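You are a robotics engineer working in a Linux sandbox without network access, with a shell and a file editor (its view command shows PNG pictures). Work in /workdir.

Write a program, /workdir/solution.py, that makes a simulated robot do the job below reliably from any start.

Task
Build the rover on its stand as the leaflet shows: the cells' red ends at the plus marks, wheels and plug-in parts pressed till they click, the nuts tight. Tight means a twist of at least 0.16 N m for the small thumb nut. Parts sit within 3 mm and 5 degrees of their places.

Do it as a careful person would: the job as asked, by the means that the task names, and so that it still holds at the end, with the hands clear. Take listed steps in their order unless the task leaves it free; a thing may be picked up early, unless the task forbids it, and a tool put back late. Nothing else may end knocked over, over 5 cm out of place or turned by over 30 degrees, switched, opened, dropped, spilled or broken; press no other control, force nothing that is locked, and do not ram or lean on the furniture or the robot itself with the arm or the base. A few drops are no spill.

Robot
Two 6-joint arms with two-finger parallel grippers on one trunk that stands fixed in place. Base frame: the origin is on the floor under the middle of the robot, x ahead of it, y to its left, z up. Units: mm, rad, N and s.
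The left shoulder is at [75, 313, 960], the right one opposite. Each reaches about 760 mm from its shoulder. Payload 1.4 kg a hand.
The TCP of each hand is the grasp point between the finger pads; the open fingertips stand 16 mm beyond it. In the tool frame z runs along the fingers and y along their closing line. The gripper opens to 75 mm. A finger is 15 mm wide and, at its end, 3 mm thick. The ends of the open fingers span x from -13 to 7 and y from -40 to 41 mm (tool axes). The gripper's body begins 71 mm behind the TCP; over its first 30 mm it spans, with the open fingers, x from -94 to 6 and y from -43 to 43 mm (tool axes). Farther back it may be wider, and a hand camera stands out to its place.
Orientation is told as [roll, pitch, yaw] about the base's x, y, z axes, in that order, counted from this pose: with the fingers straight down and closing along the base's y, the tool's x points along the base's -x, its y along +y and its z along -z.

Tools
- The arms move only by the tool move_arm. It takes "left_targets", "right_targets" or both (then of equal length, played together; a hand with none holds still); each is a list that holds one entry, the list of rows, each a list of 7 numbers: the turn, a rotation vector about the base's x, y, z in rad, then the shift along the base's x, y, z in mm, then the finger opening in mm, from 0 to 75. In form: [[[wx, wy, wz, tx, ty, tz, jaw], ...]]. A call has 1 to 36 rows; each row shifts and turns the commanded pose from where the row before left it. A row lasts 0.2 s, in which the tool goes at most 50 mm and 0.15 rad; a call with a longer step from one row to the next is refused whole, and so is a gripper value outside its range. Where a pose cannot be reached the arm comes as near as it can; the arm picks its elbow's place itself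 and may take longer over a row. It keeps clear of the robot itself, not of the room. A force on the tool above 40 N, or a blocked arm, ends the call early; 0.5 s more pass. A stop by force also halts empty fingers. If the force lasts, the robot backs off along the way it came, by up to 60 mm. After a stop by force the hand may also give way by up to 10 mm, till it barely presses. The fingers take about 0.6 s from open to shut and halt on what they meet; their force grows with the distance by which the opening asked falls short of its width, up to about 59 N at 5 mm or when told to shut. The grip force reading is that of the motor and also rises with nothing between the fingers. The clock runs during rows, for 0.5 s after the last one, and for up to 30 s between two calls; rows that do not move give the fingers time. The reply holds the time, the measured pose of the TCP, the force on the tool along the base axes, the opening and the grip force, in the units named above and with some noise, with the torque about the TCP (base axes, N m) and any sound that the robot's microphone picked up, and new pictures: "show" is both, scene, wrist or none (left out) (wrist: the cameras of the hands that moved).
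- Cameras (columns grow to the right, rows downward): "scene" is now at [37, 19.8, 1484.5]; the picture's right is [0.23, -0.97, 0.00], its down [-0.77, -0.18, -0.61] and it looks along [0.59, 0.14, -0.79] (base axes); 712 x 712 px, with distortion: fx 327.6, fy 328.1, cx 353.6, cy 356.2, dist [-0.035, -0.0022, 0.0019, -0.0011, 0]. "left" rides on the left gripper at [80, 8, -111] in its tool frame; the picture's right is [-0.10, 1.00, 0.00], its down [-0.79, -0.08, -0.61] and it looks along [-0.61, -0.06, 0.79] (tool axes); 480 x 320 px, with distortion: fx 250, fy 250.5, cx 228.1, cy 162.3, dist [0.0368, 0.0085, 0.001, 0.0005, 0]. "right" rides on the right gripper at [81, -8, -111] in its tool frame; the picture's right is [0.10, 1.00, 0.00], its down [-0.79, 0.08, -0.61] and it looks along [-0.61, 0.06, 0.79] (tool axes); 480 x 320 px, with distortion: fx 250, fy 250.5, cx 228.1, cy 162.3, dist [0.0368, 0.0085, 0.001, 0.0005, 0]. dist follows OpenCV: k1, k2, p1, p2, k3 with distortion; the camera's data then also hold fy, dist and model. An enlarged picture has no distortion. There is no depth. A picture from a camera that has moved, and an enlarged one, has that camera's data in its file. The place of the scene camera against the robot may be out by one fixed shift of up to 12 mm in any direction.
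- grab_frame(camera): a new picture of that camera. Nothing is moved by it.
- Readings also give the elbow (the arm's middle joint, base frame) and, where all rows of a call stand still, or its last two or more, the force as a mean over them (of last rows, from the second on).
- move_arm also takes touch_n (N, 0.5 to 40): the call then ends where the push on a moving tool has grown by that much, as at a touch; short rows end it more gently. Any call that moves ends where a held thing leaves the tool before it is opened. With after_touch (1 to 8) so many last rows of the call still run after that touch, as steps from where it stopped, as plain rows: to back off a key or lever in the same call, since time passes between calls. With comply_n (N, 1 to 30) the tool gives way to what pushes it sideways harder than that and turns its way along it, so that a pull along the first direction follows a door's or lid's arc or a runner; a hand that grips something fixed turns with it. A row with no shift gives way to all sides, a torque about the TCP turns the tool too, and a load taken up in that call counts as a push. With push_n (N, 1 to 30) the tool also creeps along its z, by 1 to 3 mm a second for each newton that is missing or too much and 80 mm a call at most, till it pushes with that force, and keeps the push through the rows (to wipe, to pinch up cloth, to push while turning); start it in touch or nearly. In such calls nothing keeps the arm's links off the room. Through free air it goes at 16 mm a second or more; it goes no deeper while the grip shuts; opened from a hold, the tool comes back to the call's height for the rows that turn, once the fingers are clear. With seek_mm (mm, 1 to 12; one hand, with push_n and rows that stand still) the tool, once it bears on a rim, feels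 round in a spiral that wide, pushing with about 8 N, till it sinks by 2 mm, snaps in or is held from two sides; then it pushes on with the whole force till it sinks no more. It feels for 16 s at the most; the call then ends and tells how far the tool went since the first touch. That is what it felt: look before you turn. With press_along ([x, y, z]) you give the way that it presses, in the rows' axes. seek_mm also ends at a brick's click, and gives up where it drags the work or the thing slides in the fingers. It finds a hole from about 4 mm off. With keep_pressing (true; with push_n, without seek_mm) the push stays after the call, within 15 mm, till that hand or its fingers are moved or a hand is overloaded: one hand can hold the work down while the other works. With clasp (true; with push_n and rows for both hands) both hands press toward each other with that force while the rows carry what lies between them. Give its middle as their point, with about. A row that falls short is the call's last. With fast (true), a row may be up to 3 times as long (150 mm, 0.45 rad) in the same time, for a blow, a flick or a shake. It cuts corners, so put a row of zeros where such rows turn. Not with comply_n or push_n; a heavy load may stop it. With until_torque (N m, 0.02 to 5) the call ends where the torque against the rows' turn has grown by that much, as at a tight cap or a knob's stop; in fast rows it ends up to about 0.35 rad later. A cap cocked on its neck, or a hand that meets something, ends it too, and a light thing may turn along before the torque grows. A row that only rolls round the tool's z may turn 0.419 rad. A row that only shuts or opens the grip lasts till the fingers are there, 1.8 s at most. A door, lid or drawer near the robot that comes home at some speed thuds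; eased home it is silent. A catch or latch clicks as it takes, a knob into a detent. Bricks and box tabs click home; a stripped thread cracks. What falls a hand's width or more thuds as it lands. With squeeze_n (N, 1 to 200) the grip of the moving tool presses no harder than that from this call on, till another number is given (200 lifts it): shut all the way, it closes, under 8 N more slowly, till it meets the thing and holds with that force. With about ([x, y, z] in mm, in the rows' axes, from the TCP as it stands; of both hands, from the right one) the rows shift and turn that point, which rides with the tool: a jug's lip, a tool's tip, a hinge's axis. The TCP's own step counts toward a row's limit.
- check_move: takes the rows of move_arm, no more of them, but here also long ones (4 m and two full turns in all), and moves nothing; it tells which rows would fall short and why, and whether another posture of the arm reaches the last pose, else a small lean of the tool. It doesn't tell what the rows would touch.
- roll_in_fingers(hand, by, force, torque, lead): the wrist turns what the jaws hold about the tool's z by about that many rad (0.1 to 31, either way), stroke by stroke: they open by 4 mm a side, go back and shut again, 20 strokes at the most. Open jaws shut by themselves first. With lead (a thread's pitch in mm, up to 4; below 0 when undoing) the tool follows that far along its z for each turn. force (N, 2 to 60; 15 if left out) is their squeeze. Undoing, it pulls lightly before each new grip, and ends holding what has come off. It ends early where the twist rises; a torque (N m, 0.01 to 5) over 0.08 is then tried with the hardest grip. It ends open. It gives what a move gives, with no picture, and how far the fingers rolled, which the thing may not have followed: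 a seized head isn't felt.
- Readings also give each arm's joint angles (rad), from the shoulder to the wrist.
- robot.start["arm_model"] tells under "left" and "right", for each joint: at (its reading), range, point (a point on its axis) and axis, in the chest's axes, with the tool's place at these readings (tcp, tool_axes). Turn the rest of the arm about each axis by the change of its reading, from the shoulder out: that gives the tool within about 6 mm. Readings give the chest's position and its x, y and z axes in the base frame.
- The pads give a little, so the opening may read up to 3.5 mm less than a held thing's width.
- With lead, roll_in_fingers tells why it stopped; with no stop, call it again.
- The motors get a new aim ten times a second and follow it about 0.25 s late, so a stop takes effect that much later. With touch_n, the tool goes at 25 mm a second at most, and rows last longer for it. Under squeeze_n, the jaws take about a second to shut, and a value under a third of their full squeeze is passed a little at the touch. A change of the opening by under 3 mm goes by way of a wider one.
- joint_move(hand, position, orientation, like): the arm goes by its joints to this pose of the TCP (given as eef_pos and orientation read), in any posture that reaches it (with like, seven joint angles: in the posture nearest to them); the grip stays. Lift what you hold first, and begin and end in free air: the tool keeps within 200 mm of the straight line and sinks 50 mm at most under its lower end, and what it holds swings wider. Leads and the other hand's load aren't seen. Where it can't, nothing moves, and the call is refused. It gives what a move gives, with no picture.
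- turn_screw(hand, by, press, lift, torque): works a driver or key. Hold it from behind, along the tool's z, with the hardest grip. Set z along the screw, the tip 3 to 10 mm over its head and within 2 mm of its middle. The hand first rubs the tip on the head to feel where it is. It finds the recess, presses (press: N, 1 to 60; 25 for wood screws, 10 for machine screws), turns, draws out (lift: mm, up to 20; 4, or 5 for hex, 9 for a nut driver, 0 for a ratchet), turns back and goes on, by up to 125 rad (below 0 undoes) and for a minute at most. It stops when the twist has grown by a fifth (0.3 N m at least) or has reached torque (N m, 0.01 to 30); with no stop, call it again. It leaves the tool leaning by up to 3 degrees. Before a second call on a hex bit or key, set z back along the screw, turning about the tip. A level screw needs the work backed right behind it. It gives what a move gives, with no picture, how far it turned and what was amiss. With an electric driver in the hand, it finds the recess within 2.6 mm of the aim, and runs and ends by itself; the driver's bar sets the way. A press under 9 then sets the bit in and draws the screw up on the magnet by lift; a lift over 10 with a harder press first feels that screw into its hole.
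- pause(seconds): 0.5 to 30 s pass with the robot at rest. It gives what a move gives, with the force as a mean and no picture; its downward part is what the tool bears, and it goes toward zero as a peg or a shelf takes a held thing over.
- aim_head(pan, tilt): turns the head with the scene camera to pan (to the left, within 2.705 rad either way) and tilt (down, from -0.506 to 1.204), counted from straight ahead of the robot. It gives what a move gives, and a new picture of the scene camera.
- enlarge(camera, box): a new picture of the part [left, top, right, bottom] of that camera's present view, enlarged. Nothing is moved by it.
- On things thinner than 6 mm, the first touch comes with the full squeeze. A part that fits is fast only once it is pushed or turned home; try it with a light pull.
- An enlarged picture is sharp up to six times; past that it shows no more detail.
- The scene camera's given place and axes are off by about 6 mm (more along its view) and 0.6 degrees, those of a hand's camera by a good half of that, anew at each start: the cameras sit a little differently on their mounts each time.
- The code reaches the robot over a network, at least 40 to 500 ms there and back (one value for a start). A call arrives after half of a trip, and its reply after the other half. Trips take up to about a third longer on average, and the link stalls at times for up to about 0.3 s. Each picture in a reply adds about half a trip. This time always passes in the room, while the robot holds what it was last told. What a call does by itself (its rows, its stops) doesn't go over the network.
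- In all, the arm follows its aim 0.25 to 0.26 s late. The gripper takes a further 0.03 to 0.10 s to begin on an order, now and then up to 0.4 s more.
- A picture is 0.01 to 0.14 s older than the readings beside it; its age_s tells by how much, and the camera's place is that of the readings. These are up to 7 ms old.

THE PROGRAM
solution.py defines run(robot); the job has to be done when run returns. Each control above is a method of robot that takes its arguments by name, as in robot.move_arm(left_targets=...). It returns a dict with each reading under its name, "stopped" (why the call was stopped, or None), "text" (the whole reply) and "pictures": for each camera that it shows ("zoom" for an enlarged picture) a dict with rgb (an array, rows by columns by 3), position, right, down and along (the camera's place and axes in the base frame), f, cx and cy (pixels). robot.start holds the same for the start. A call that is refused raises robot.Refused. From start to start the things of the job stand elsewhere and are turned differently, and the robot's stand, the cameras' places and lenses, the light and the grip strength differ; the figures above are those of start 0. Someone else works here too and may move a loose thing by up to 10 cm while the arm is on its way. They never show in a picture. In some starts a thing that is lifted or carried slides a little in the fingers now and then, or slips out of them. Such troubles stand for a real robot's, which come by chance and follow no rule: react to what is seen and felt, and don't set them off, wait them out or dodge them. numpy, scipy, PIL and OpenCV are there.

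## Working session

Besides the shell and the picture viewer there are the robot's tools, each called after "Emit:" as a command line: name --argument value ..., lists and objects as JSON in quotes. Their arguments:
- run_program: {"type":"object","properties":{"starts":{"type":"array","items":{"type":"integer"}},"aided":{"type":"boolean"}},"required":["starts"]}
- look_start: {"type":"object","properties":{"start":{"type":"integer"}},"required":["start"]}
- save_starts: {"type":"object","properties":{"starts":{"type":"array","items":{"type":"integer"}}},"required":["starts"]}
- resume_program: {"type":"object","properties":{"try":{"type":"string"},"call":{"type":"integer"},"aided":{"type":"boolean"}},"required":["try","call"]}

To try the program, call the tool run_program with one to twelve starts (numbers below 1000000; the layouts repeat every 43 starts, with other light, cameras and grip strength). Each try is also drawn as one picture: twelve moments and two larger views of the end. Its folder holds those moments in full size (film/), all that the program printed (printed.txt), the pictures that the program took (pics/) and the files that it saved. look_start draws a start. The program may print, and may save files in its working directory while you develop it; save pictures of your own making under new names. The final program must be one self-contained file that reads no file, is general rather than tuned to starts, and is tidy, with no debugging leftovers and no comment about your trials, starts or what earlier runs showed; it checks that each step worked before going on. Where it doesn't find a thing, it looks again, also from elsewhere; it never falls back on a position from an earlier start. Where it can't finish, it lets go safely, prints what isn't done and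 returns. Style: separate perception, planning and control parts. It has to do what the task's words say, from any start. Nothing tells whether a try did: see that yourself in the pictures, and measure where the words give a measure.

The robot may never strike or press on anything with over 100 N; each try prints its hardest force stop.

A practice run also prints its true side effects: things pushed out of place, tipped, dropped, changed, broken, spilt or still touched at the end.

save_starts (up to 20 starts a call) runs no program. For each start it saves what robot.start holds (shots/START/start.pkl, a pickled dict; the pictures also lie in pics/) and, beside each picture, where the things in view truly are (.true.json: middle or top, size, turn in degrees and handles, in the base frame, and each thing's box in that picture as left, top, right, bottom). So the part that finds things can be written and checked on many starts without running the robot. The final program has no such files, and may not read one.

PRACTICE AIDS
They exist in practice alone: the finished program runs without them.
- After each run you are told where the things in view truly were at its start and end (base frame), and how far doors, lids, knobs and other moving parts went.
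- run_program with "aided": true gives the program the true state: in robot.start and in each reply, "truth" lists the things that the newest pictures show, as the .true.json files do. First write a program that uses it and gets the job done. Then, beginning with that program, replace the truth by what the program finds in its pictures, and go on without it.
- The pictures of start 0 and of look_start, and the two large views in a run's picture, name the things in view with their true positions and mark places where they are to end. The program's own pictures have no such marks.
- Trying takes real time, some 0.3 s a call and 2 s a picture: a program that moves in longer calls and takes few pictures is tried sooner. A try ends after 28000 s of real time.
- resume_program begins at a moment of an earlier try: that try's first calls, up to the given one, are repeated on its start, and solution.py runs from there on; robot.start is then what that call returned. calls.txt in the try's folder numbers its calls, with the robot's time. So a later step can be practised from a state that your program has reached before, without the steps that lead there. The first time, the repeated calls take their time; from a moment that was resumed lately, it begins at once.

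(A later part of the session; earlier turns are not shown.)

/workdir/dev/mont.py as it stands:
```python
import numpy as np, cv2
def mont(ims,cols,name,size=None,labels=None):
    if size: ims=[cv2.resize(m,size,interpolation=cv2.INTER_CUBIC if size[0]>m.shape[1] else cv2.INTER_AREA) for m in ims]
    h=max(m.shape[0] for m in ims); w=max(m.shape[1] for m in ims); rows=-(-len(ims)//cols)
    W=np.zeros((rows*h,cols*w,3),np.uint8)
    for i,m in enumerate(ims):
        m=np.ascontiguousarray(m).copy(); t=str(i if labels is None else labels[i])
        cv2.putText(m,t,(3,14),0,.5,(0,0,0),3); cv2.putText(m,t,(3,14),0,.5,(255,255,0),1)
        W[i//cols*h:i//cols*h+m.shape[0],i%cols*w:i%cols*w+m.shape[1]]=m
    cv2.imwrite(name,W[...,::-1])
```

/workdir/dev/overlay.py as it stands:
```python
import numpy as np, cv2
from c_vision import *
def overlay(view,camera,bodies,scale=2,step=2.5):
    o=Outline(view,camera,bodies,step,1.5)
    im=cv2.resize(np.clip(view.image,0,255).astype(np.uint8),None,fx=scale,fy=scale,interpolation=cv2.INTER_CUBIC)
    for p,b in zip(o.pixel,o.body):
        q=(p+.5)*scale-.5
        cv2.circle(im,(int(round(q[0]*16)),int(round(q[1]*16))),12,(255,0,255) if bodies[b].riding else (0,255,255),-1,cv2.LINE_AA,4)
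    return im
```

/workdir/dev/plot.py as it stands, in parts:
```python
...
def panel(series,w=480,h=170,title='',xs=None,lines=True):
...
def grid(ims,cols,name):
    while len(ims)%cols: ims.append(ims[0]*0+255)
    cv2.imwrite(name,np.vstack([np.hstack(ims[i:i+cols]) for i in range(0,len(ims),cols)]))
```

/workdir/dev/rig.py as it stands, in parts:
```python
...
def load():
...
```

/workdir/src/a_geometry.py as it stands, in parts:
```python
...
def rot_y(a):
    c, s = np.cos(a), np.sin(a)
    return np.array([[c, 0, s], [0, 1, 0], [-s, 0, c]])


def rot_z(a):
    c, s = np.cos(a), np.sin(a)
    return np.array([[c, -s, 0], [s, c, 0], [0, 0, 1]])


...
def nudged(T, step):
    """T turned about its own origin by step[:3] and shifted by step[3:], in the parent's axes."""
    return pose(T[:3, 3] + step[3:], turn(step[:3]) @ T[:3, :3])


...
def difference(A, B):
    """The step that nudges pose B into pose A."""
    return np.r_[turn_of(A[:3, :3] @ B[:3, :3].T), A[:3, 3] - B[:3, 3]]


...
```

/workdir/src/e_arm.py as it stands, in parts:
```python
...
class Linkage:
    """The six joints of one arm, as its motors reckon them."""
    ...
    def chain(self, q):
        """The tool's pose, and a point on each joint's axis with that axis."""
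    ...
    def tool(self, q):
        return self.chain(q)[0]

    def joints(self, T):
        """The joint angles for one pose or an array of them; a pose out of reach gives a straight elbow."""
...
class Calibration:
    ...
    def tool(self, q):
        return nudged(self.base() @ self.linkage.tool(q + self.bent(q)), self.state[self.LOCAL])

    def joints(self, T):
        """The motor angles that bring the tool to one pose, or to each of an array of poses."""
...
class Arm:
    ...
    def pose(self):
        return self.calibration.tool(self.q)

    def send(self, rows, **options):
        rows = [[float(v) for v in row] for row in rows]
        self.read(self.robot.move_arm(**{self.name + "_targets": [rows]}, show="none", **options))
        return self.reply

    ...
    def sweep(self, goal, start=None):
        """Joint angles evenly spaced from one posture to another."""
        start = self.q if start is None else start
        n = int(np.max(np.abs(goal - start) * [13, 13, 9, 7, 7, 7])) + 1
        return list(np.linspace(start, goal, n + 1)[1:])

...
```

Emit:
run_program --starts '[3,4]'

```text
start 3: the program ran to its end; ended at 274 s after 111 calls; force stops 0; side effects: none; picture: runs/010_start3/film.png
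truly, at the start (base frame, mm): gear motor middle [415.0, 165.0, 762.0], turned -91.0 degrees; gear motor middle [254.0, -188.0, 762.0], turned -88.0 degrees; spacer middle [555.0, 282.0, 754.0], turned -91.0 degrees; spacer middle [472.0, 277.0, 764.0], turned -118.0 degrees; spacer middle [500.0, 150.0, 764.0], turned -90.0 degrees; rover deck middle [438.0, -289.0, 769.0], turned -89.0 degrees; rover cell middle [281.0, 270.0, 759.0], turned -90.0 degrees; rover cell middle [336.0, 270.0, 759.0], turned -90.0 degrees; ball caster middle [232.0, 122.0, 753.0], turned 17.0 degrees; line sensor middle [345.0, 145.0, 760.0], turned -90.0 degrees; drive wheel middle [419.0, 280.0, 778.0], turned -180.0 degrees; drive wheel middle [272.0, -313.0, 778.0], turned -179.0 degrees; small thumb nut middle [324.0, -157.0, 756.0], turned -89.0 degrees; small thumb nut middle [325.0, -217.0, 756.0], turned -89.0 degrees; small thumb nut middle [326.0, -277.0, 756.0], turned -89.0 degrees; control module middle [381.0, -167.0, 760.0], turned -89.0 degrees
truly, at the end (base frame, mm): gear motor middle [415.0, 165.0, 762.0], turned -91.0 degrees; gear motor middle [254.0, -188.0, 762.0], turned -88.0 degrees; spacer middle [555.0, 282.0, 754.0], turned -91.0 degrees; spacer middle [472.0, 277.0, 764.0], turned -118.0 degrees; spacer middle [500.0, 150.0, 764.0], turned -90.0 degrees; rover deck middle [438.0, -289.0, 769.0], turned -89.0 degrees; rover cell middle [281.0, 270.0, 759.0], turned -90.0 degrees; rover cell middle [336.0, 270.0, 759.0], turned -90.0 degrees; ball caster middle [232.0, 122.0, 753.0], turned 17.0 degrees; line sensor middle [345.0, 145.0, 760.0], turned -90.0 degrees; drive wheel middle [419.0, 280.0, 778.0], turned -180.0 degrees; drive wheel middle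 [272.0, -313.0, 778.0], turned -179.0 degrees; small thumb nut middle [324.0, -157.0, 756.0], turned -89.0 degrees; small thumb nut middle [325.0, -217.0, 756.0], turned -89.0 degrees; small thumb nut middle [326.0, -277.0, 756.0], turned -89.0 degrees; control module middle [381.0, -167.0, 760.0], turned -89.0 degrees

start 4: the program ran to its end; ended at 270 s after 111 calls; force stops 0; side effects: none; picture: runs/010_start4/film.png
truly, at the start (base frame, mm): gear motor middle [465.0, 115.0, 762.0], turned -91.0 degrees; gear motor middle [303.0, -235.0, 762.0], turned -90.0 degrees; spacer middle [529.0, 193.0, 764.0], turned -163.0 degrees; spacer middle [611.0, 219.0, 754.0], turned 125.0 degrees; spacer middle [565.0, 216.0, 764.0], turned -173.0 degrees; rover deck middle [481.0, -345.0, 769.0], turned -92.0 degrees; rover cell middle [331.0, 220.0, 759.0], turned -90.0 degrees; rover cell middle [386.0, 220.0, 759.0], turned -90.0 degrees; ball caster middle [610.0, -42.0, 753.0], turned 102.0 degrees; line sensor middle [279.0, 222.0, 755.0], turned 174.0 degrees; drive wheel middle [469.0, 230.0, 778.0], turned -180.0 degrees; drive wheel middle [315.0, -361.0, 778.0], turned 178.0 degrees; small thumb nut middle [374.0, -208.0, 756.0], turned -92.0 degrees; small thumb nut middle [372.0, -268.0, 756.0], turned -92.0 degrees; small thumb nut middle [370.0, -328.0, 756.0], turned -92.0 degrees; control module middle [267.0, -430.0, 751.0], turned -155.0 degrees
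truly, at the end (base frame, mm): gear motor middle [465.0, 115.0, 762.0], turned -91.0 degrees; gear motor middle [303.0, -235.0, 762.0], turned -90.0 degrees; spacer middle [529.0, 193.0, 764.0], turned -163.0 degrees; spacer middle [611.0, 219.0, 754.0], turned 125.0 degrees; spacer middle [565.0, 216.0, 764.0], turned -173.0 degrees; rover deck middle [481.0, -345.0, 769.0], turned -92.0 degrees; rover cell middle [331.0, 220.0, 759.0], turned -90.0 degrees; rover cell middle [386.0, 220.0, 759.0], turned -90.0 degrees; ball caster middle [610.0, -42.0, 753.0], turned 102.0 degrees; line sensor middle [279.0, 222.0, 755.0], turned 174.0 degrees; drive wheel middle [469.0, 230.0, 778.0], turned -180.0 degrees; drive wheel middle [315.0, -361.0, 778.0], turned 178.0 degrees; small thumb nut middle [374.0, -208.0, 756.0], turned -92.0 degrees; small thumb nut middle [372.0, -268.0, 756.0], turned -92.0 degrees; small thumb nut middle [370.0, -328.0, 756.0], turned -92.0 degrees; control module middle [267.0, -430.0, 751.0], turned -155.0 degrees
```

```bash
cd /workdir; cat dev/plot.py | head -30; cat > tmp/dyn3.py <<'E'
import sys,pickle; sys.path[:0]=['dev','src']
import numpy as np; from plot import *
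np.set_printoptions(precision=1,suppress=True,linewidth=200)
ims=[]
for s in (3,4):
    log=pickle.load(open(f'runs/010_start{s}/log.pkl','rb')); M=[];W=[]
    for i,(t0,q0,qs,t1,q1,F) in enumerate(log):
        if qs is not None: aim=qs[-1]
        if i<6: print(round(t1,1),(aim-q1)*1000)
        elif qs is not None: M.append([(aim-q0)*1000,(aim-q1)*1000,np.full(6,len(qs))])
        else: W.append([(aim-q0)*1000,(q1-q0)*1000,np.full(6,t1-t0)])
    M=np.array(M);W=np.array(W)
    for j in range(6): ims.append(panel([M[M[:,2,j]<5,1,j],M[M[:,2,j]>=5,1,j]],xs=[M[M[:,2,j]<5,0,j],M[M[:,2,j]>=5,0,j]],lines=False,title=f'{s} j{j+1} lag after vs before'))
    for j in range(6): ims.append(panel([W[W[:,2,j]<2.5,1,j],W[W[:,2,j]>=2.5,1,j]],xs=[W[W[:,2,j]<2.5,0,j],W[W[:,2,j]>=2.5,0,j]],lines=False,title=f'{s} j{j+1} creep vs lag'))
grid(ims,6,'tmp/a.png')
import cv2; im=cv2.imread('tmp/a.png'); print(im.shape); cv2.imwrite('tmp/a.png',cv2.resize(im,None,fx=2000/im.shape[1],fy=2000/im.shape[1],interpolation=cv2.INTER_AREA))
E
python3 tmp/dyn3.py
```

```text
import numpy as np, cv2
COL=[(200,60,0),(0,120,255),(0,160,0),(0,0,200),(160,0,160),(0,0,0)]
def panel(series,w=480,h=170,title='',xs=None,lines=True):
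    im=np.full((h,w,3),255,np.uint8)
    lo=min(np.nanmin(s) for s in series); hi=max(np.nanmax(s) for s in series)+1e-9
    xs=xs or [np.arange(len(s)) for s in series]; x0=min(np.min(x) for x in xs); x1=max(np.max(x) for x in xs)+1e-9
    X=lambda x:int(45+(x-x0)/(x1-x0)*(w-55)); Y=lambda y:int(h-18-(y-lo)/(hi-lo)*(h-30))
    for y in np.linspace(lo,hi,5): cv2.line(im,(45,Y(y)),(w,Y(y)),(225,225,225)); cv2.putText(im,f'{y:.3g}',(0,Y(y)+4),0,.35,(0,0,0))
    for x in np.linspace(x0,x1,5): cv2.putText(im,f'{x:.3g}',(X(x)-15,h-3),0,.35,(0,0,0))
    for k,(s,x) in enumerate(zip(series,xs)):
        pts=[(X(a),Y(b)) for a,b in zip(x,s) if np.isfinite(b)]
        for p in pts: cv2.circle(im,p,2,COL[k%6],-1)
        if lines: cv2.polylines(im,[np.array(pts)],False,COL[k%6],1,cv2.LINE_AA)
    cv2.putText(im,title,(50,11),0,.4,(0,0,0)); return im
def grid(ims,cols,name):
    while len(ims)%cols: ims.append(ims[0]*0+255)
    cv2.imwrite(name,np.vstack([np.hstack(ims[i:i+cols]) for i in range(0,len(ims),cols)]))
3.4 [  1.9   4.6   4.2 -16.3   1.6   4.7]
4.8 [  2.1   6.5   2.1 -14.4   2.9   4.9]
6.6 [  2.1   6.5   2.1 -14.4   2.9   4.9]
9.4 [  1.9   5.9   3.  -14.8   2.9   4.7]
14.1 [  2.    5.5   3.6 -15.    2.9   4.8]
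22.9 [  1.9   5.    4.4 -15.3   2.9   4.7]
3.1 [-5.2  1.9  1.5 -5.4 -2.   0. ]
4.4 [-5.4  3.5 -0.2 -3.7 -0.7 -0.2]
6.2 [-5.6  3.3  0.1 -3.8 -0.8 -0.4]
8.9 [-5.5  2.9  0.7 -4.  -0.8 -0.3]
13.7 [-5.4  2.5  1.3 -4.2 -0.8 -0.2]
22.4 [-6.1  2.8  0.8 -2.8 -2.4 -0.4]
(680, 2880, 3)
```

View /workdir/tmp/a.png

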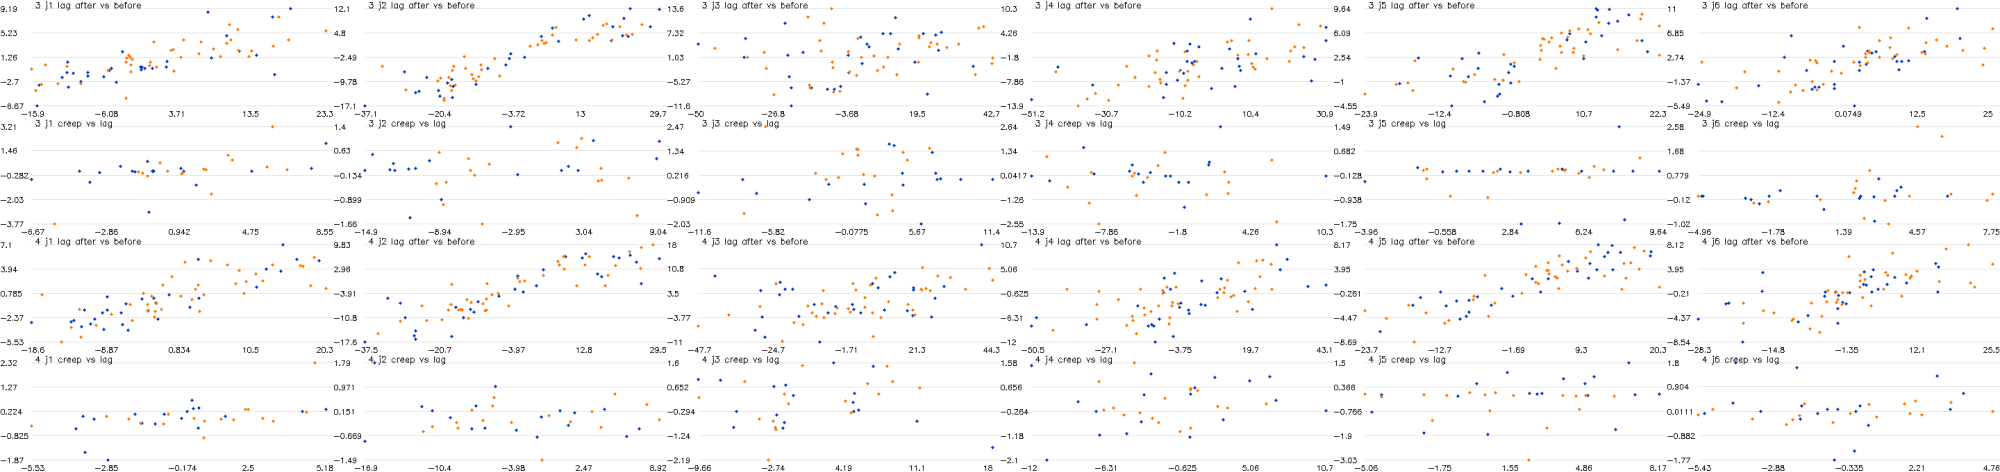

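```bash
cd /workdir; cat > tmp/dyn4.py <<'E'
import sys,pickle; sys.path[:0]=['dev','src']
from e_arm import *
np.set_printoptions(precision=1,suppress=True,linewidth=200)
for s in (3,4):
    log=pickle.load(open(f'runs/010_start{s}/log.pkl','rb')); A=[];B=[];N=[];C=[]
    L=Linkage(pickle.load(open(f'shots/{s}/start.pkl','rb')),'left')
    for i,(t0,q0,qs,t1,q1,F) in enumerate(log):
        if qs is not None:
            if i>5: A.append((q1-q0)*1000); B.append((qs[-1]-q1)*1000); N.append(len(qs)); C.append((qs[-1]-aim)*1000)
            aim=qs[-1]
    A,B,N,C=map(np.array,(A,B,N,C))
    for name,Fe in (('tanh dq',np.tanh(A/2)),('tanh dq + daim',np.c_[np.tanh(A/2),C/30]),('+prev',np.c_[np.tanh(A/2),C/30,np.roll(B,1,0)/10])):
        Fe=np.c_[Fe,np.ones(len(A))]; x=np.linalg.lstsq(Fe,B,rcond=None)[0]
        print(s,name,'rms',(Fe@x-B).std(0),'of',B.std(0)); 
        if name!='tanh dq + daim': print(x.T)
E
python3 tmp/dyn4.py
```

```text
3 tanh dq rms [2.5 3.9 5.1 4.2 2.5 2.9] of [3.2 7.8 5.6 5.1 3.6 3.5]
[[ 2.2  0.5 -0.2  0.7  0.1 -0.3  1. ]
 [ 0.6  7.4  0.4 -0.6 -0.8  0.3 -1.7]
 [-0.7 -2.   0.3  0.8  0.8 -1.2  0.9]
 [ 0.4  1.5  1.4  2.2 -0.   0.3 -3.5]
 [-0.3  0.2  0.  -0.5  3.1 -0.1  2.6]
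 [ 0.3  0.2  0.4  0.2  0.1  2.   1.7]]
3 tanh dq + daim rms [2.2 3.2 4.6 3.6 2.4 2.6] of [3.2 7.8 5.6 5.1 3.6 3.5]
3 +prev rms [1.3 2.5 4.1 3.3 2.1 2.1] of [3.2 7.8 5.6 5.1 3.6 3.5]
[[-0.7  0.1 -0.9  1.3 -1.  -1.3  9.   0.1  1.  -1.2  1.7  3.   5.3  0.2 -0.2 -1.3  1.3  1.2 -0.3]
 [ 1.2 -0.2  1.  -1.  -1.1 -0.3 -0.5 12.9 -0.   0.9  1.5  2.1  1.   3.3 -0.9 -0.5  1.9  1.4 -2.6]
 [-0.7  2.5 -1.6  4.1  1.1 -1.6 -4.2 -7.   3.9 -5.5 -2.   1.3 -3.1 -2.5  1.7 -1.3  1.9  0.9 -0.2]
 [ 1.2 -1.   2.2 -1.7  0.4  0.2  1.3  3.6 -2.3  6.7 -0.2 -0.1  1.5  1.2 -0.6  2.  -2.  -0.7 -2.3]
 [-0.5  0.   0.3 -0.2  0.6 -0.2  0.6  0.1  0.1 -0.4  6.5  0.6  2.  -0.1 -1.1 -1.3  2.9  0.5  1.3]
 [ 0.4  1.4  0.7  1.7 -0.  -0.6  0.2 -1.9 -0.3 -2.8  0.3  6.6  3.6 -0.5 -0.2 -2.1  0.2  2.1  0.5]]
4 tanh dq rms [2.2 4.2 5.3 4.  2.5 2.9] of [2.9 7.2 5.7 4.8 4.  3.4]
[[ 2.1 -0.3  0.4  0.2 -0.1  0.1  0.5]
 [ 0.   6.6  0.4  0.1  1.3 -0.4 -2.4]
 [ 0.2 -0.   1.9 -0.7 -0.9  1.   1.1]
 [-0.8 -0.1  0.2  1.9  1.3 -1.1 -2.3]
 [-0.2 -0.  -0.2 -0.5  3.5 -0.5  1.3]
 [ 0.6 -0.5  0.  -0.2 -0.4  1.9  0. ]]
4 tanh dq + daim rms [1.9 3.3 5.  3.6 2.1 2.6] of [2.9 7.2 5.7 4.8 4.  3.4]
4 +prev rms [1.3 2.6 3.8 2.8 1.8 2.1] of [2.9 7.2 5.7 4.8 4.  3.4]
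[[-1.2  0.3 -0.1  0.4 -0.1 -1.2 10.5 -1.4  0.2 -0.6 -0.5  2.6  6.1 -0.9 -0.1  0.  -0.9  0.4 -0.1]
 [-0.8  1.2  1.5  0.2  1.2 -0.5  2.   9.3 -1.5 -1.1 -0.9  1.8  0.8  1.9 -2.4 -0.1 -0.4  2.7 -2.3]
 [-0.2  2.2 -1.9  1.6  1.3  0.  -1.4 -5.   5.5 -1.9 -6.4  0.  -1.1 -1.5  5.8  0.8 -2.   1.3  0.8]
 [ 0.6 -2.1  1.4 -1.3 -0.4 -0.2 -1.9  3.9 -1.7  4.6  4.6 -0.6 -1.9  0.9 -3.9 -0.1  1.  -1.3 -1.8]
 [-1.6  0.9  0.4 -0.6  0.8 -1.7  3.9 -1.5 -1.2 -0.2  7.5  2.8  0.2 -0.5 -1.2 -0.2  2.3  0.1  0.9]
 [-0.5  0.7  0.  -0.2  0.7 -1.4  2.6 -1.6 -0.8 -0.2 -3.2  8.6  2.2 -0.5 -1.2 -1.5 -2.2  3.7 -0. ]]
```

```bash
cd /workdir; cat > tmp/dyn5.py <<'E'
import sys,pickle; sys.path[:0]=['dev','src']
from e_arm import *
np.set_printoptions(precision=1,suppress=True,linewidth=200)
s=3
log=pickle.load(open(f'runs/010_start{s}/log.pkl','rb'))
L=Linkage(pickle.load(open(f'shots/{s}/start.pkl','rb')),'left')
f=lambda v:' '.join(f'{x:5.1f}' for x in v)
print('n   d_aim                              | dq                                 | lag                                | cart lag mrad, mm')
for i,(t0,q0,qs,t1,q1,F) in enumerate(log[:52]):
    if qs is not None:
        if i>5: print(f'{len(qs):2d}',f((qs[-1]-aim)*1000),'|',f((q1-q0)*1000),'|',f((qs[-1]-q1)*1000),'|',f(difference(L.tool(qs[-1]),L.tool(q1))*[1000,1000,1000,1,1,1]))
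        aim=qs[-1]
print(aim)
E
python3 tmp/dyn5.py
```

```text
n   d_aim                              | dq                                 | lag                                | cart lag mrad, mm
 1   0.3  22.5 -21.4  22.4  -5.6  -2.3 |   1.7  20.9 -19.1  12.3   0.1   0.6 |   0.5   6.6   2.2  -5.1  -2.8   1.8 |  -1.7   4.6   0.5  -0.1  -0.8  -3.2
 3   7.6 -27.1  24.3 -46.1  13.3   3.4 |   7.0  -7.9  19.2 -38.8   8.1   1.7 |   1.1 -12.6   7.3 -12.4   2.3   3.6 |  -5.5 -16.8   3.1   1.6  -0.9   4.0
 8 -12.0  19.0 -14.8  21.3 -18.6  -4.1 | -10.8  -0.2  -5.8  10.4 -14.0  -0.6 |  -0.3   6.4  -1.7  -1.2  -2.3  -0.1 |  -0.8   4.0  -0.5   0.2  -0.4  -2.2
10  -3.0 -26.3  26.8  -8.7  10.5  17.3 |   2.2 -11.0  20.7  -4.5   1.8  12.8 |  -5.5  -8.9   4.4  -5.4   6.4   4.5 |   0.9 -10.9  11.7   2.2   2.9   2.7
 2  18.2  23.1 -12.5  -0.2  -9.7  -0.3 |  18.1   3.8  -2.0  -2.8   0.1   7.1 |  -1.6   9.8  -7.4  -2.9  -3.2  -5.5 |  -1.5   0.0  -4.5   2.0  -0.4  -2.0
 5 -10.7 -30.4   4.9  25.0  13.6  -1.6 |  -9.2 -11.0   0.4  21.5   7.6  -4.2 |  -3.2  -9.6  -2.9   0.6   2.7  -2.9 |  -1.1 -12.3   1.1   1.9   1.4   4.9
 5 -11.4  20.6  -9.8 -35.7   0.8  -1.9 | -11.3   8.0 -17.0 -23.4  -0.6  -1.9 |  -3.2   2.7   5.2 -12.2   4.2  -2.9 |   3.1  -5.8   1.8   2.1   1.7  -2.3
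11  13.3 -13.4  22.8  22.4  -3.9  -3.0 |   6.6  -6.0  24.5  13.6   1.4  -8.1 |   3.5  -4.8   3.5  -3.5  -1.1   2.2 |  -3.3  -3.8  -1.7  -0.6  -1.7   1.3
 4 -10.7  28.0  -9.4  13.9  -9.6   1.5 |  -6.5  10.9   1.4   2.2 -10.2   1.2 |  -1.8  12.1  -6.6   7.7  -0.2   3.4 |   3.7  12.8   5.0  -0.3   0.9  -3.7
 2   1.0 -36.9  10.3   3.7  20.5  -9.9 |  -0.2 -11.9   0.0  12.4  17.1  -7.0 |  -0.6 -12.9   3.7  -1.0   3.3   0.5 |  -0.8 -10.6   1.9   0.3   0.7   4.5
 6   2.0  -3.7 -12.6  -7.1  -1.2  -5.7 |   0.2  -5.6 -20.1  -0.1   0.3  -6.5 |   4.1 -11.0   9.7  -7.6   3.5   1.8 |  -0.5  -9.3  -1.4  -0.8  -1.2   2.2
13  -1.4  31.6   9.6  12.2 -20.6   6.0 |   0.3  14.1  19.6   2.3 -15.8   1.8 |   2.3   6.5  -0.3   2.3  -1.2   5.9 |   0.5   9.0   3.1  -1.3  -1.1  -2.7
 1  16.3 -10.8 -12.9 -47.0  15.7  13.1 |   9.4  -2.4  -7.4 -39.4   4.9   8.0 |   9.2  -1.6  -7.0  -4.4   9.5  11.0 |   0.5 -14.0   4.2   1.9  -4.0   2.8
 3  -1.6  23.1   4.3  11.1   2.9 -21.2 |  -1.0  12.5  -4.2  10.8   2.7 -12.9 |   8.5   9.0   1.5  -4.1   9.6   2.6 |  10.3   2.9  -3.3  -1.1  -2.2  -4.6
 8   0.1 -41.1   9.9  -4.1 -11.8   3.2 |   3.0 -27.7  16.0  -7.9  -5.0   3.1 |   3.7  -5.4  -3.5  -0.4   2.9   2.7 |  -1.6  -9.3  -0.3   0.8  -1.7   3.4
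10  -3.4   5.8 -25.8  -7.9  -3.4   3.1 |  -3.4  -0.3 -31.4   0.6  -2.2   0.3 |   3.7   0.7   2.2  -9.0   1.7   5.5 |  -2.4  -5.5   2.1   0.9  -2.1  -0.5
 2 -14.0  22.7  -0.9  36.0  11.7   0.3 |  -9.8  19.0  -5.1  34.5   6.9   2.1 |  -1.3   3.6   6.1  -7.7   7.5   1.5 |   7.0  -0.4   4.9   0.7   1.6  -3.3
 5  18.3  -0.1  25.8 -19.2  -3.3  -7.0 |   9.2   2.0  27.5 -18.1  -1.0  -4.1 |   7.8   1.6   4.4  -8.7   5.1  -1.4 |   4.0  -4.5  -7.7  -0.6  -2.7  -1.8
 5   3.1 -19.4 -33.2 -13.4  -8.6  17.0 |   6.7  -9.4 -26.6 -15.4  -2.7   9.8 |   4.0  -8.5  -2.0  -6.9  -0.8   5.6 |  -8.8 -15.1   1.0   1.6  -3.0   4.9
11  -7.2  -5.7   7.2  17.4  12.2  -9.2 |  -4.2  -8.2   3.8  14.9   5.5  -1.7 |   1.1  -6.0   1.3  -4.4   5.9  -1.9 |   2.5 -10.7  -1.0   1.1   0.2   2.3
 4  -2.7  35.6  21.0  -2.8  -6.5  -2.6 |  -1.0  17.9  30.7  -8.5  -1.7  -1.9 |  -0.4  11.8  -8.6   1.4   1.2  -2.4 |   3.3   3.7  -1.6   1.3  -0.0  -2.9
 2 -11.4 -31.8 -26.6  -2.5  -4.1   6.3 |  -9.7  -5.7 -41.0   8.5  -1.4   0.1 |  -2.1 -14.3   5.8  -9.6  -1.5   3.8 |  -8.8 -16.0   5.2   1.7   0.0   5.3
 6  20.7  28.6  30.4  22.3   8.5  10.2 |  14.2  11.3  29.8  16.0   3.8   8.6 |   4.1   2.4   8.5  -4.8   3.2   5.1 |   3.9   5.0   1.7  -1.8  -0.9  -3.3
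13  -6.8 -13.7 -42.8 -13.5 -11.5 -23.5 |  -1.6  -2.8 -35.3  -9.2  -7.3 -15.9 |  -1.1  -8.5   0.9  -9.2  -1.1  -2.5 |  -6.4 -15.6  -1.6   2.3  -0.5   4.0
 1  -4.4  14.2  13.1  14.0   9.4   0.5 |  -4.5   4.7   9.7   8.5   2.3  -3.8 |  -1.0   2.1   3.1  -2.2   5.9   2.0 |   5.9   1.0   4.5   0.2   1.4  -1.9
 3  11.0 -19.2   0.0   3.9 -12.0  17.5 |   5.4  -5.7  -1.2   6.4  -7.0  13.7 |   4.7 -11.4   4.4  -4.7   0.8   5.8 |  -5.1 -10.4   1.1  -0.3  -2.3   4.0
 8 -18.7  -0.5  -3.8  -0.3   8.0   7.2 | -13.9  -2.2  -5.5   2.1   5.0   9.6 |  -0.1  -9.7   5.8  -6.7   3.8   3.5 |  -1.3 -10.8   4.5   0.9   0.3   2.8
10  10.5  15.1  17.4 -26.6   0.2  -1.0 |   3.9   1.3  18.4 -22.4  -1.3  -5.3 |   6.5   4.1   4.7 -10.9   5.2   7.7 |   1.8  -2.8   2.4   0.2  -2.6  -2.8
 2 -10.2  14.7  14.2   2.5   7.4 -16.8 |  -5.8  12.6  18.3  -7.4   3.2 -15.4 |   2.1   6.5  -0.3  -0.4   9.4   6.3 |   9.0   2.9   6.5   0.1   0.4  -3.0
 5   4.3 -24.2 -44.5   6.7   9.9  -2.9 |   4.6  -6.4 -48.1   7.6  11.3   0.8 |   1.8 -11.2   3.3  -1.3   8.0   2.6 |   3.0 -11.0   3.2   0.3   0.3   3.9
 5   8.8  -3.1  11.6  20.6 -28.6   0.5 |   9.3  -5.0   9.0  21.2 -17.5   0.3 |   2.3  -7.9   4.3  -0.3  -1.5   3.8 |  -3.8  -2.6   0.9  -1.1  -1.1   2.3
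[0.4 0.6 1.3 0.9 1.5 0.9]
```

```bash
cd /workdir; cat > tmp/dyn6.py <<'E'
import sys,pickle; sys.path[:0]=['dev','src']
from e_arm import *
from scipy.optimize import least_squares
np.set_printoptions(precision=2,suppress=True,linewidth=200)
RES=[]
for s in (3,4):
    log=pickle.load(open(f'runs/010_start{s}/log.pkl','rb')); A=[];B=[];F=[]
    L=Linkage(pickle.load(open(f'shots/{s}/start.pkl','rb')),'left')
    for i,(t0,q0,qs,t1,q1,f) in enumerate(log):
        if qs is not None and i>5: A.append((qs[-1]-q0)*1000); B.append((qs[-1]-q1)*1000)
    A,B=np.array(A),np.array(B); R=[]
    for j in range(6):
        f=least_squares(lambda x:np.clip(A[:,j]-x[1],-x[0],x[0])+x[1]-B[:,j],[5,0]); R.append(-f.fun); print(s,j+1,f.x,f.fun.std().round(1),end=' | ')
    R=np.array(R).T; RES.append(R); print(); print(np.corrcoef(R.T))
    T,P,Ax=L.chain(q1); J=np.c_[Ax,np.cross(Ax,T[:3,3]-P)/1000].T; C=R@J.T; print('cart',C.std(0)); print(np.corrcoef(C.T)); print('autocorr',[np.corrcoef(C[1:,k],C[:-1,k])[0,1].round(2) for k in range(6)])
print([np.corrcoef(RES[0][:,j],RES[1][:,j])[0,1].round(2) for j in range(6)])
E
python3 tmp/dyn6.py
```

```text
3 1 [2.62 1.15] 2.2 | 3 2 [ 7.92 -2.05] 3.0 | 3 3 [1.83 1.16] 5.3 | 3 4 [ 2.97 -3.42] 4.3 | 3 5 [3.09 2.67] 2.1 | 3 6 [2.64 1.67] 2.6 | 
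[[ 1.   -0.05  0.03 -0.07  0.46  0.54]
 [-0.05  1.   -0.62  0.45  0.12 -0.12]
 [ 0.03 -0.62  1.   -0.77 -0.17  0.12]
 [-0.07  0.45 -0.77  1.    0.18 -0.01]
 [ 0.46  0.12 -0.17  0.18  1.    0.3 ]
 [ 0.54 -0.12  0.12 -0.01  0.3   1.  ]]
cart [2.21 3.31 2.25 0.88 0.92 1.18]
[[ 1.    0.42  0.02 -0.24  0.18 -0.34]
 [ 0.42  1.    0.2  -0.6   0.32 -0.63]
 [ 0.02  0.2   1.   -0.01  0.32 -0.03]
 [-0.24 -0.6  -0.01  1.    0.06  0.46]
 [ 0.18  0.32  0.32  0.06  1.   -0.17]
 [-0.34 -0.63 -0.03  0.46 -0.17  1.  ]]
autocorr [np.float64(0.17), np.float64(-0.01), np.float64(0.07), np.float64(-0.2), np.float64(0.21), np.float64(0.02)]
4 1 [2.52 0.59] 1.8 | 4 2 [ 6.94 -2.55] 3.5 | 4 3 [2.47 1.05] 5.2 | 4 4 [ 2.92 -1.53] 3.9 | 4 5 [3.7  0.89] 2.1 | 4 6 [ 2.7  -0.13] 2.4 | 
[[ 1.    0.24 -0.15 -0.03  0.38  0.35]
 [ 0.24  1.   -0.74  0.59  0.06  0.07]
 [-0.15 -0.74  1.   -0.68 -0.15 -0.04]
 [-0.03  0.59 -0.68  1.    0.09 -0.02]
 [ 0.38  0.06 -0.15  0.09  1.    0.28]
 [ 0.35  0.07 -0.04 -0.02  0.28  1.  ]]
cart [2.24 3.8  2.47 0.92 0.86 1.06]
[[ 1.    0.42 -0.03 -0.29  0.21 -0.41]
 [ 0.42  1.   -0.01 -0.67  0.23 -0.74]
 [-0.03 -0.01  1.    0.15  0.32  0.09]
 [-0.29 -0.67  0.15  1.   -0.22  0.54]
 [ 0.21  0.23  0.32 -0.22  1.   -0.03]
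 [-0.41 -0.74  0.09  0.54 -0.03  1.  ]]
autocorr [np.float64(0.23), np.float64(0.04), np.float64(0.05), np.float64(0.13), np.float64(0.1), np.float64(0.15)]
[np.float64(0.41), np.float64(0.24), np.float64(0.11), np.float64(0.19), np.float64(0.08), np.float64(0.16)]
```

```bash
cd /workdir; cat > solution.py <<'E'
import os; os.environ['OMP_NUM_THREADS']=os.environ['OPENBLAS_NUM_THREADS']='1'
import sys,traceback; sys.path[:0]=['/workdir/dev','/workdir/src']
from rig import *
def run(robot):
    a=Arm(robot,'left'); L=a.linkage; aim=L.tool(a.q); out=open('log.txt','w')
    def rows(rs,**k):
        nonlocal aim
        for r in rs: aim=nudged(aim,np.array(r,float))
        a.send([[*r,75] for r in rs],**k); return (difference(L.tool(a.q),aim)*[1000,1000,1000,1,1,1])
    c=L.joints(pose((480,100,930),rot_z(-.4)@rot_y(np.pi-.3)@rot_z(-.9))); P=[aim]+[L.tool(q) for q in a.sweep(c)]
    rows([difference(b,p) for p,b in zip(P,P[1:])])
    z=lambda v:[0,0,0,0,0,v]
    for name,rs,k in (('zero1',[z(0)],{}),('zero4',[z(0)]*4,{}),('tiny',[z(-.05)],{}),('1mm',[z(-1)],{}),('1mm+rest',[z(-1)]+[z(0)]*3,{}),('5x.4',[z(-.4)]*5,{}),('touch',[z(-.4)]*5,{'touch_n':20}),('zero1',[z(0)],{}),('x',[[0,0,0,-.5,0,0]]*2,{}),('y',[[0,0,0,0,.5,0]]*2,{}),('comply',[z(-.4)]*5,{'comply_n':20})):
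        E=np.array([rows(rs,**k) for _ in range(12)]); out.write(name+'\n')
        for j in (1,3,4,5): out.write('  '+' '.join(f'{v:5.1f}' for v in E[:,j])+'\n')
E
```

```text
(no output)
```

Emit:
run_program --starts '[3]'

```text
start 3: the program ran to its end; ended at 184 s after 133 calls; force stops 0; side effects: none; picture: runs/011_start3/film.png
truly, at the start (base frame, mm): gear motor middle [415.0, 165.0, 762.0], turned -91.0 degrees; gear motor middle [254.0, -188.0, 762.0], turned -88.0 degrees; spacer middle [555.0, 282.0, 754.0], turned -91.0 degrees; spacer middle [472.0, 277.0, 764.0], turned -118.0 degrees; spacer middle [500.0, 150.0, 764.0], turned -90.0 degrees; rover deck middle [438.0, -289.0, 769.0], turned -89.0 degrees; rover cell middle [281.0, 270.0, 759.0], turned -90.0 degrees; rover cell middle [336.0, 270.0, 759.0], turned -90.0 degrees; ball caster middle [232.0, 122.0, 753.0], turned 17.0 degrees; line sensor middle [345.0, 145.0, 760.0], turned -90.0 degrees; drive wheel middle [419.0, 280.0, 778.0], turned -180.0 degrees; drive wheel middle [272.0, -313.0, 778.0], turned -179.0 degrees; small thumb nut middle [324.0, -157.0, 756.0], turned -89.0 degrees; small thumb nut middle [325.0, -217.0, 756.0], turned -89.0 degrees; small thumb nut middle [326.0, -277.0, 756.0], turned -89.0 degrees; control module middle [381.0, -167.0, 760.0], turned -89.0 degrees
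truly, at the end (base frame, mm): gear motor middle [415.0, 165.0, 762.0], turned -91.0 degrees; gear motor middle [254.0, -188.0, 762.0], turned -88.0 degrees; spacer middle [555.0, 282.0, 754.0], turned -91.0 degrees; spacer middle [472.0, 277.0, 764.0], turned -118.0 degrees; spacer middle [500.0, 150.0, 764.0], turned -90.0 degrees; rover deck middle [438.0, -289.0, 769.0], turned -89.0 degrees; rover cell middle [281.0, 270.0, 759.0], turned -90.0 degrees; rover cell middle [336.0, 270.0, 759.0], turned -90.0 degrees; ball caster middle [232.0, 122.0, 753.0], turned 17.0 degrees; line sensor middle [345.0, 145.0, 760.0], turned -90.0 degrees; drive wheel middle [419.0, 280.0, 778.0], turned -180.0 degrees; drive wheel middle [272.0, -313.0, 778.0], turned -179.0 degrees; small thumb nut middle [324.0, -157.0, 756.0], turned -89.0 degrees; small thumb nut middle [325.0, -217.0, 756.0], turned -89.0 degrees; small thumb nut middle [326.0, -277.0, 756.0], turned -89.0 degrees; control module middle [381.0, -167.0, 760.0], turned -89.0 degrees
```

```bash
cd /workdir; cat runs/011_start3/log.txt
```

```text
zero1
    5.5   5.5   5.5   5.5   5.5   5.5   5.5   5.5   5.5   5.5   5.5   5.5
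   -1.5  -1.5  -1.5  -1.4  -1.4  -1.4  -1.4  -1.3  -1.3  -1.3  -1.3  -1.2
    1.4   1.4   1.3   1.3   1.3   1.3   1.3   1.3   1.3   1.3   1.3   1.3
    3.4   3.4   3.4   3.4   3.4   3.4   3.5   3.5   3.5   3.5   3.5   3.5
zero4
    5.5   4.5   4.5   4.5   4.5   4.5   4.5   4.5   4.5   4.5   4.5   4.5
   -1.2  -1.2  -1.1  -1.1  -1.1  -1.1  -0.9  -0.9  -0.9  -0.8  -0.8  -0.8
    1.2   1.2   1.2   1.2   1.2   1.2   1.1   1.1   1.0   1.0   1.0   1.0
    3.5   3.5   3.5   3.5   3.5   3.5   3.5   3.5   3.5   3.5   3.5   3.6
tiny
    2.7   1.8   1.8   1.8   1.8   1.8  -0.1  -0.1  -0.1   1.6   1.8   1.8
   -0.7  -0.4  -0.5  -0.5  -0.5  -0.5   0.1   0.1  -0.2   0.3   0.0   0.0
    1.1   0.9   0.6   0.6   0.6   0.6   0.6   0.6  -0.4   1.5   0.7   0.7
    3.6   3.3   3.2   3.3   3.2   3.3   3.0   3.1   3.2   2.4   2.2   2.2
1mm
    1.8   1.8   1.8  -0.1   1.8   1.8   1.8   1.8   1.8  -0.1   2.6   2.6
   -0.4  -0.7   0.0  -0.1   0.1   0.1  -0.1   0.5   0.5   0.8  -0.3   0.2
   -0.2   0.8   0.1  -0.8   0.3   0.2   0.3   0.3   0.3   0.5  -0.9   0.0
    3.0   2.5   2.4   3.5   2.5   2.7   2.5   2.7   3.7   3.7   2.5   3.9
1mm+rest
    2.6   1.6   1.8  -0.1  -0.1   1.8   1.8   1.8   1.8   4.5   1.8   1.8
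   -0.2   0.4   0.4   0.7   0.7   1.4   1.1   1.2   1.1  -0.1   0.4   0.4
    0.2   0.0  -0.0  -0.4  -0.7  -0.5  -0.2  -0.3  -0.3   0.1  -0.0  -0.1
    3.9   3.4   4.3   4.5   3.9   3.4   3.6   3.7   3.9   2.4   3.2   2.8
5x.4
    1.8   4.5   4.5   1.8   1.6   1.8   4.5   4.5   1.8   1.8   2.6   2.6
    0.8  -0.2  -0.6  -0.0   0.1  -0.1  -0.9   0.1   0.2   0.1  -0.3  -0.6
   -0.1   0.2   0.2  -0.0  -0.8  -0.4  -0.1   0.1  -0.1  -0.3   0.4   0.6
    2.5   1.6   0.6   2.2   2.6   2.2   2.0   1.8   2.5   3.5   2.4   2.9
touch
    2.6   4.5   2.6   4.5   2.6  -0.1   2.6   1.8   5.0   1.6   0.8   2.6
   -0.0   0.2  -0.6   0.0   0.3   1.1   1.5   1.1  -0.4   0.5   0.8   0.2
    0.2   0.1   0.2   0.3   0.1  -0.7  -0.2  -0.5   0.7  -0.1  -0.8  -0.2
    2.8   3.6   2.1   2.5   2.4   3.3   2.6   2.1   0.8   2.8   3.1   2.1
zero1
    2.6   2.6   2.6   2.6   2.6   2.6   3.6   3.6   3.6   3.6   4.5   4.5
    0.2   0.2   0.1   0.1   0.1   0.1   0.1   0.1   0.1   0.1   0.1   0.1
   -0.1  -0.1  -0.1  -0.1  -0.1  -0.1  -0.1  -0.1  -0.1  -0.1  -0.1  -0.3
    1.8   1.8   1.8   1.7   1.7   1.7   1.7   1.6   1.6   1.6   1.6   1.3
x
    3.6   5.0  11.7  14.5  14.5  14.5  14.5  14.0  14.5  14.0  14.0  14.0
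    0.9   0.9  -0.9  -1.5  -0.9   0.2  -0.2   0.1  -1.0  -0.1  -0.6  -0.3
   -0.6  -0.3   0.8   1.6   0.6   0.8   0.3   0.6   1.3   0.5   0.9   1.2
    1.4   0.5  -2.3  -2.9  -3.1  -3.3  -3.2  -3.6  -4.0  -3.7  -3.3  -2.2
y
   14.0  14.0  14.0  14.0  14.5  14.5  12.2  14.5  12.2  11.4  14.6  14.6
   -0.9  -0.4  -0.5  -0.4  -1.7  -1.7  -1.1  -1.3  -1.0  -0.7  -2.2  -1.3
    1.1   0.9   0.2  -0.6  -0.3  -1.2  -0.8  -1.8  -1.7  -1.6  -2.2  -1.4
   -3.6  -3.1  -3.5  -3.4  -3.6  -3.7  -3.2  -3.7  -3.0  -2.9  -4.1  -3.7
comply
   11.9   6.9   1.5   3.2   0.1  -2.6  -2.6  -2.6   0.1  -0.8  -0.8   0.1
   -1.3  -0.1   0.9   0.0   0.1   0.4   0.6   0.8   0.0   0.5   0.5   0.6
   -0.9  -0.9  -1.4  -0.9  -1.1  -1.1  -1.3  -1.3  -1.2  -1.1  -1.3  -1.0
   -2.6  -0.8   0.9   0.8   1.8   3.0   2.6   3.3   2.2   2.2   2.6   2.8
```

```bash
cd /workdir; python3 - <<'E'
import cv2,numpy as np
cv2.imwrite('tmp/a.png',np.vstack([cv2.imread(f'runs/009_start3/ov/{n:04d}.jpg') for n in (98,120,135)]))
E
```

```text
(no output)
```

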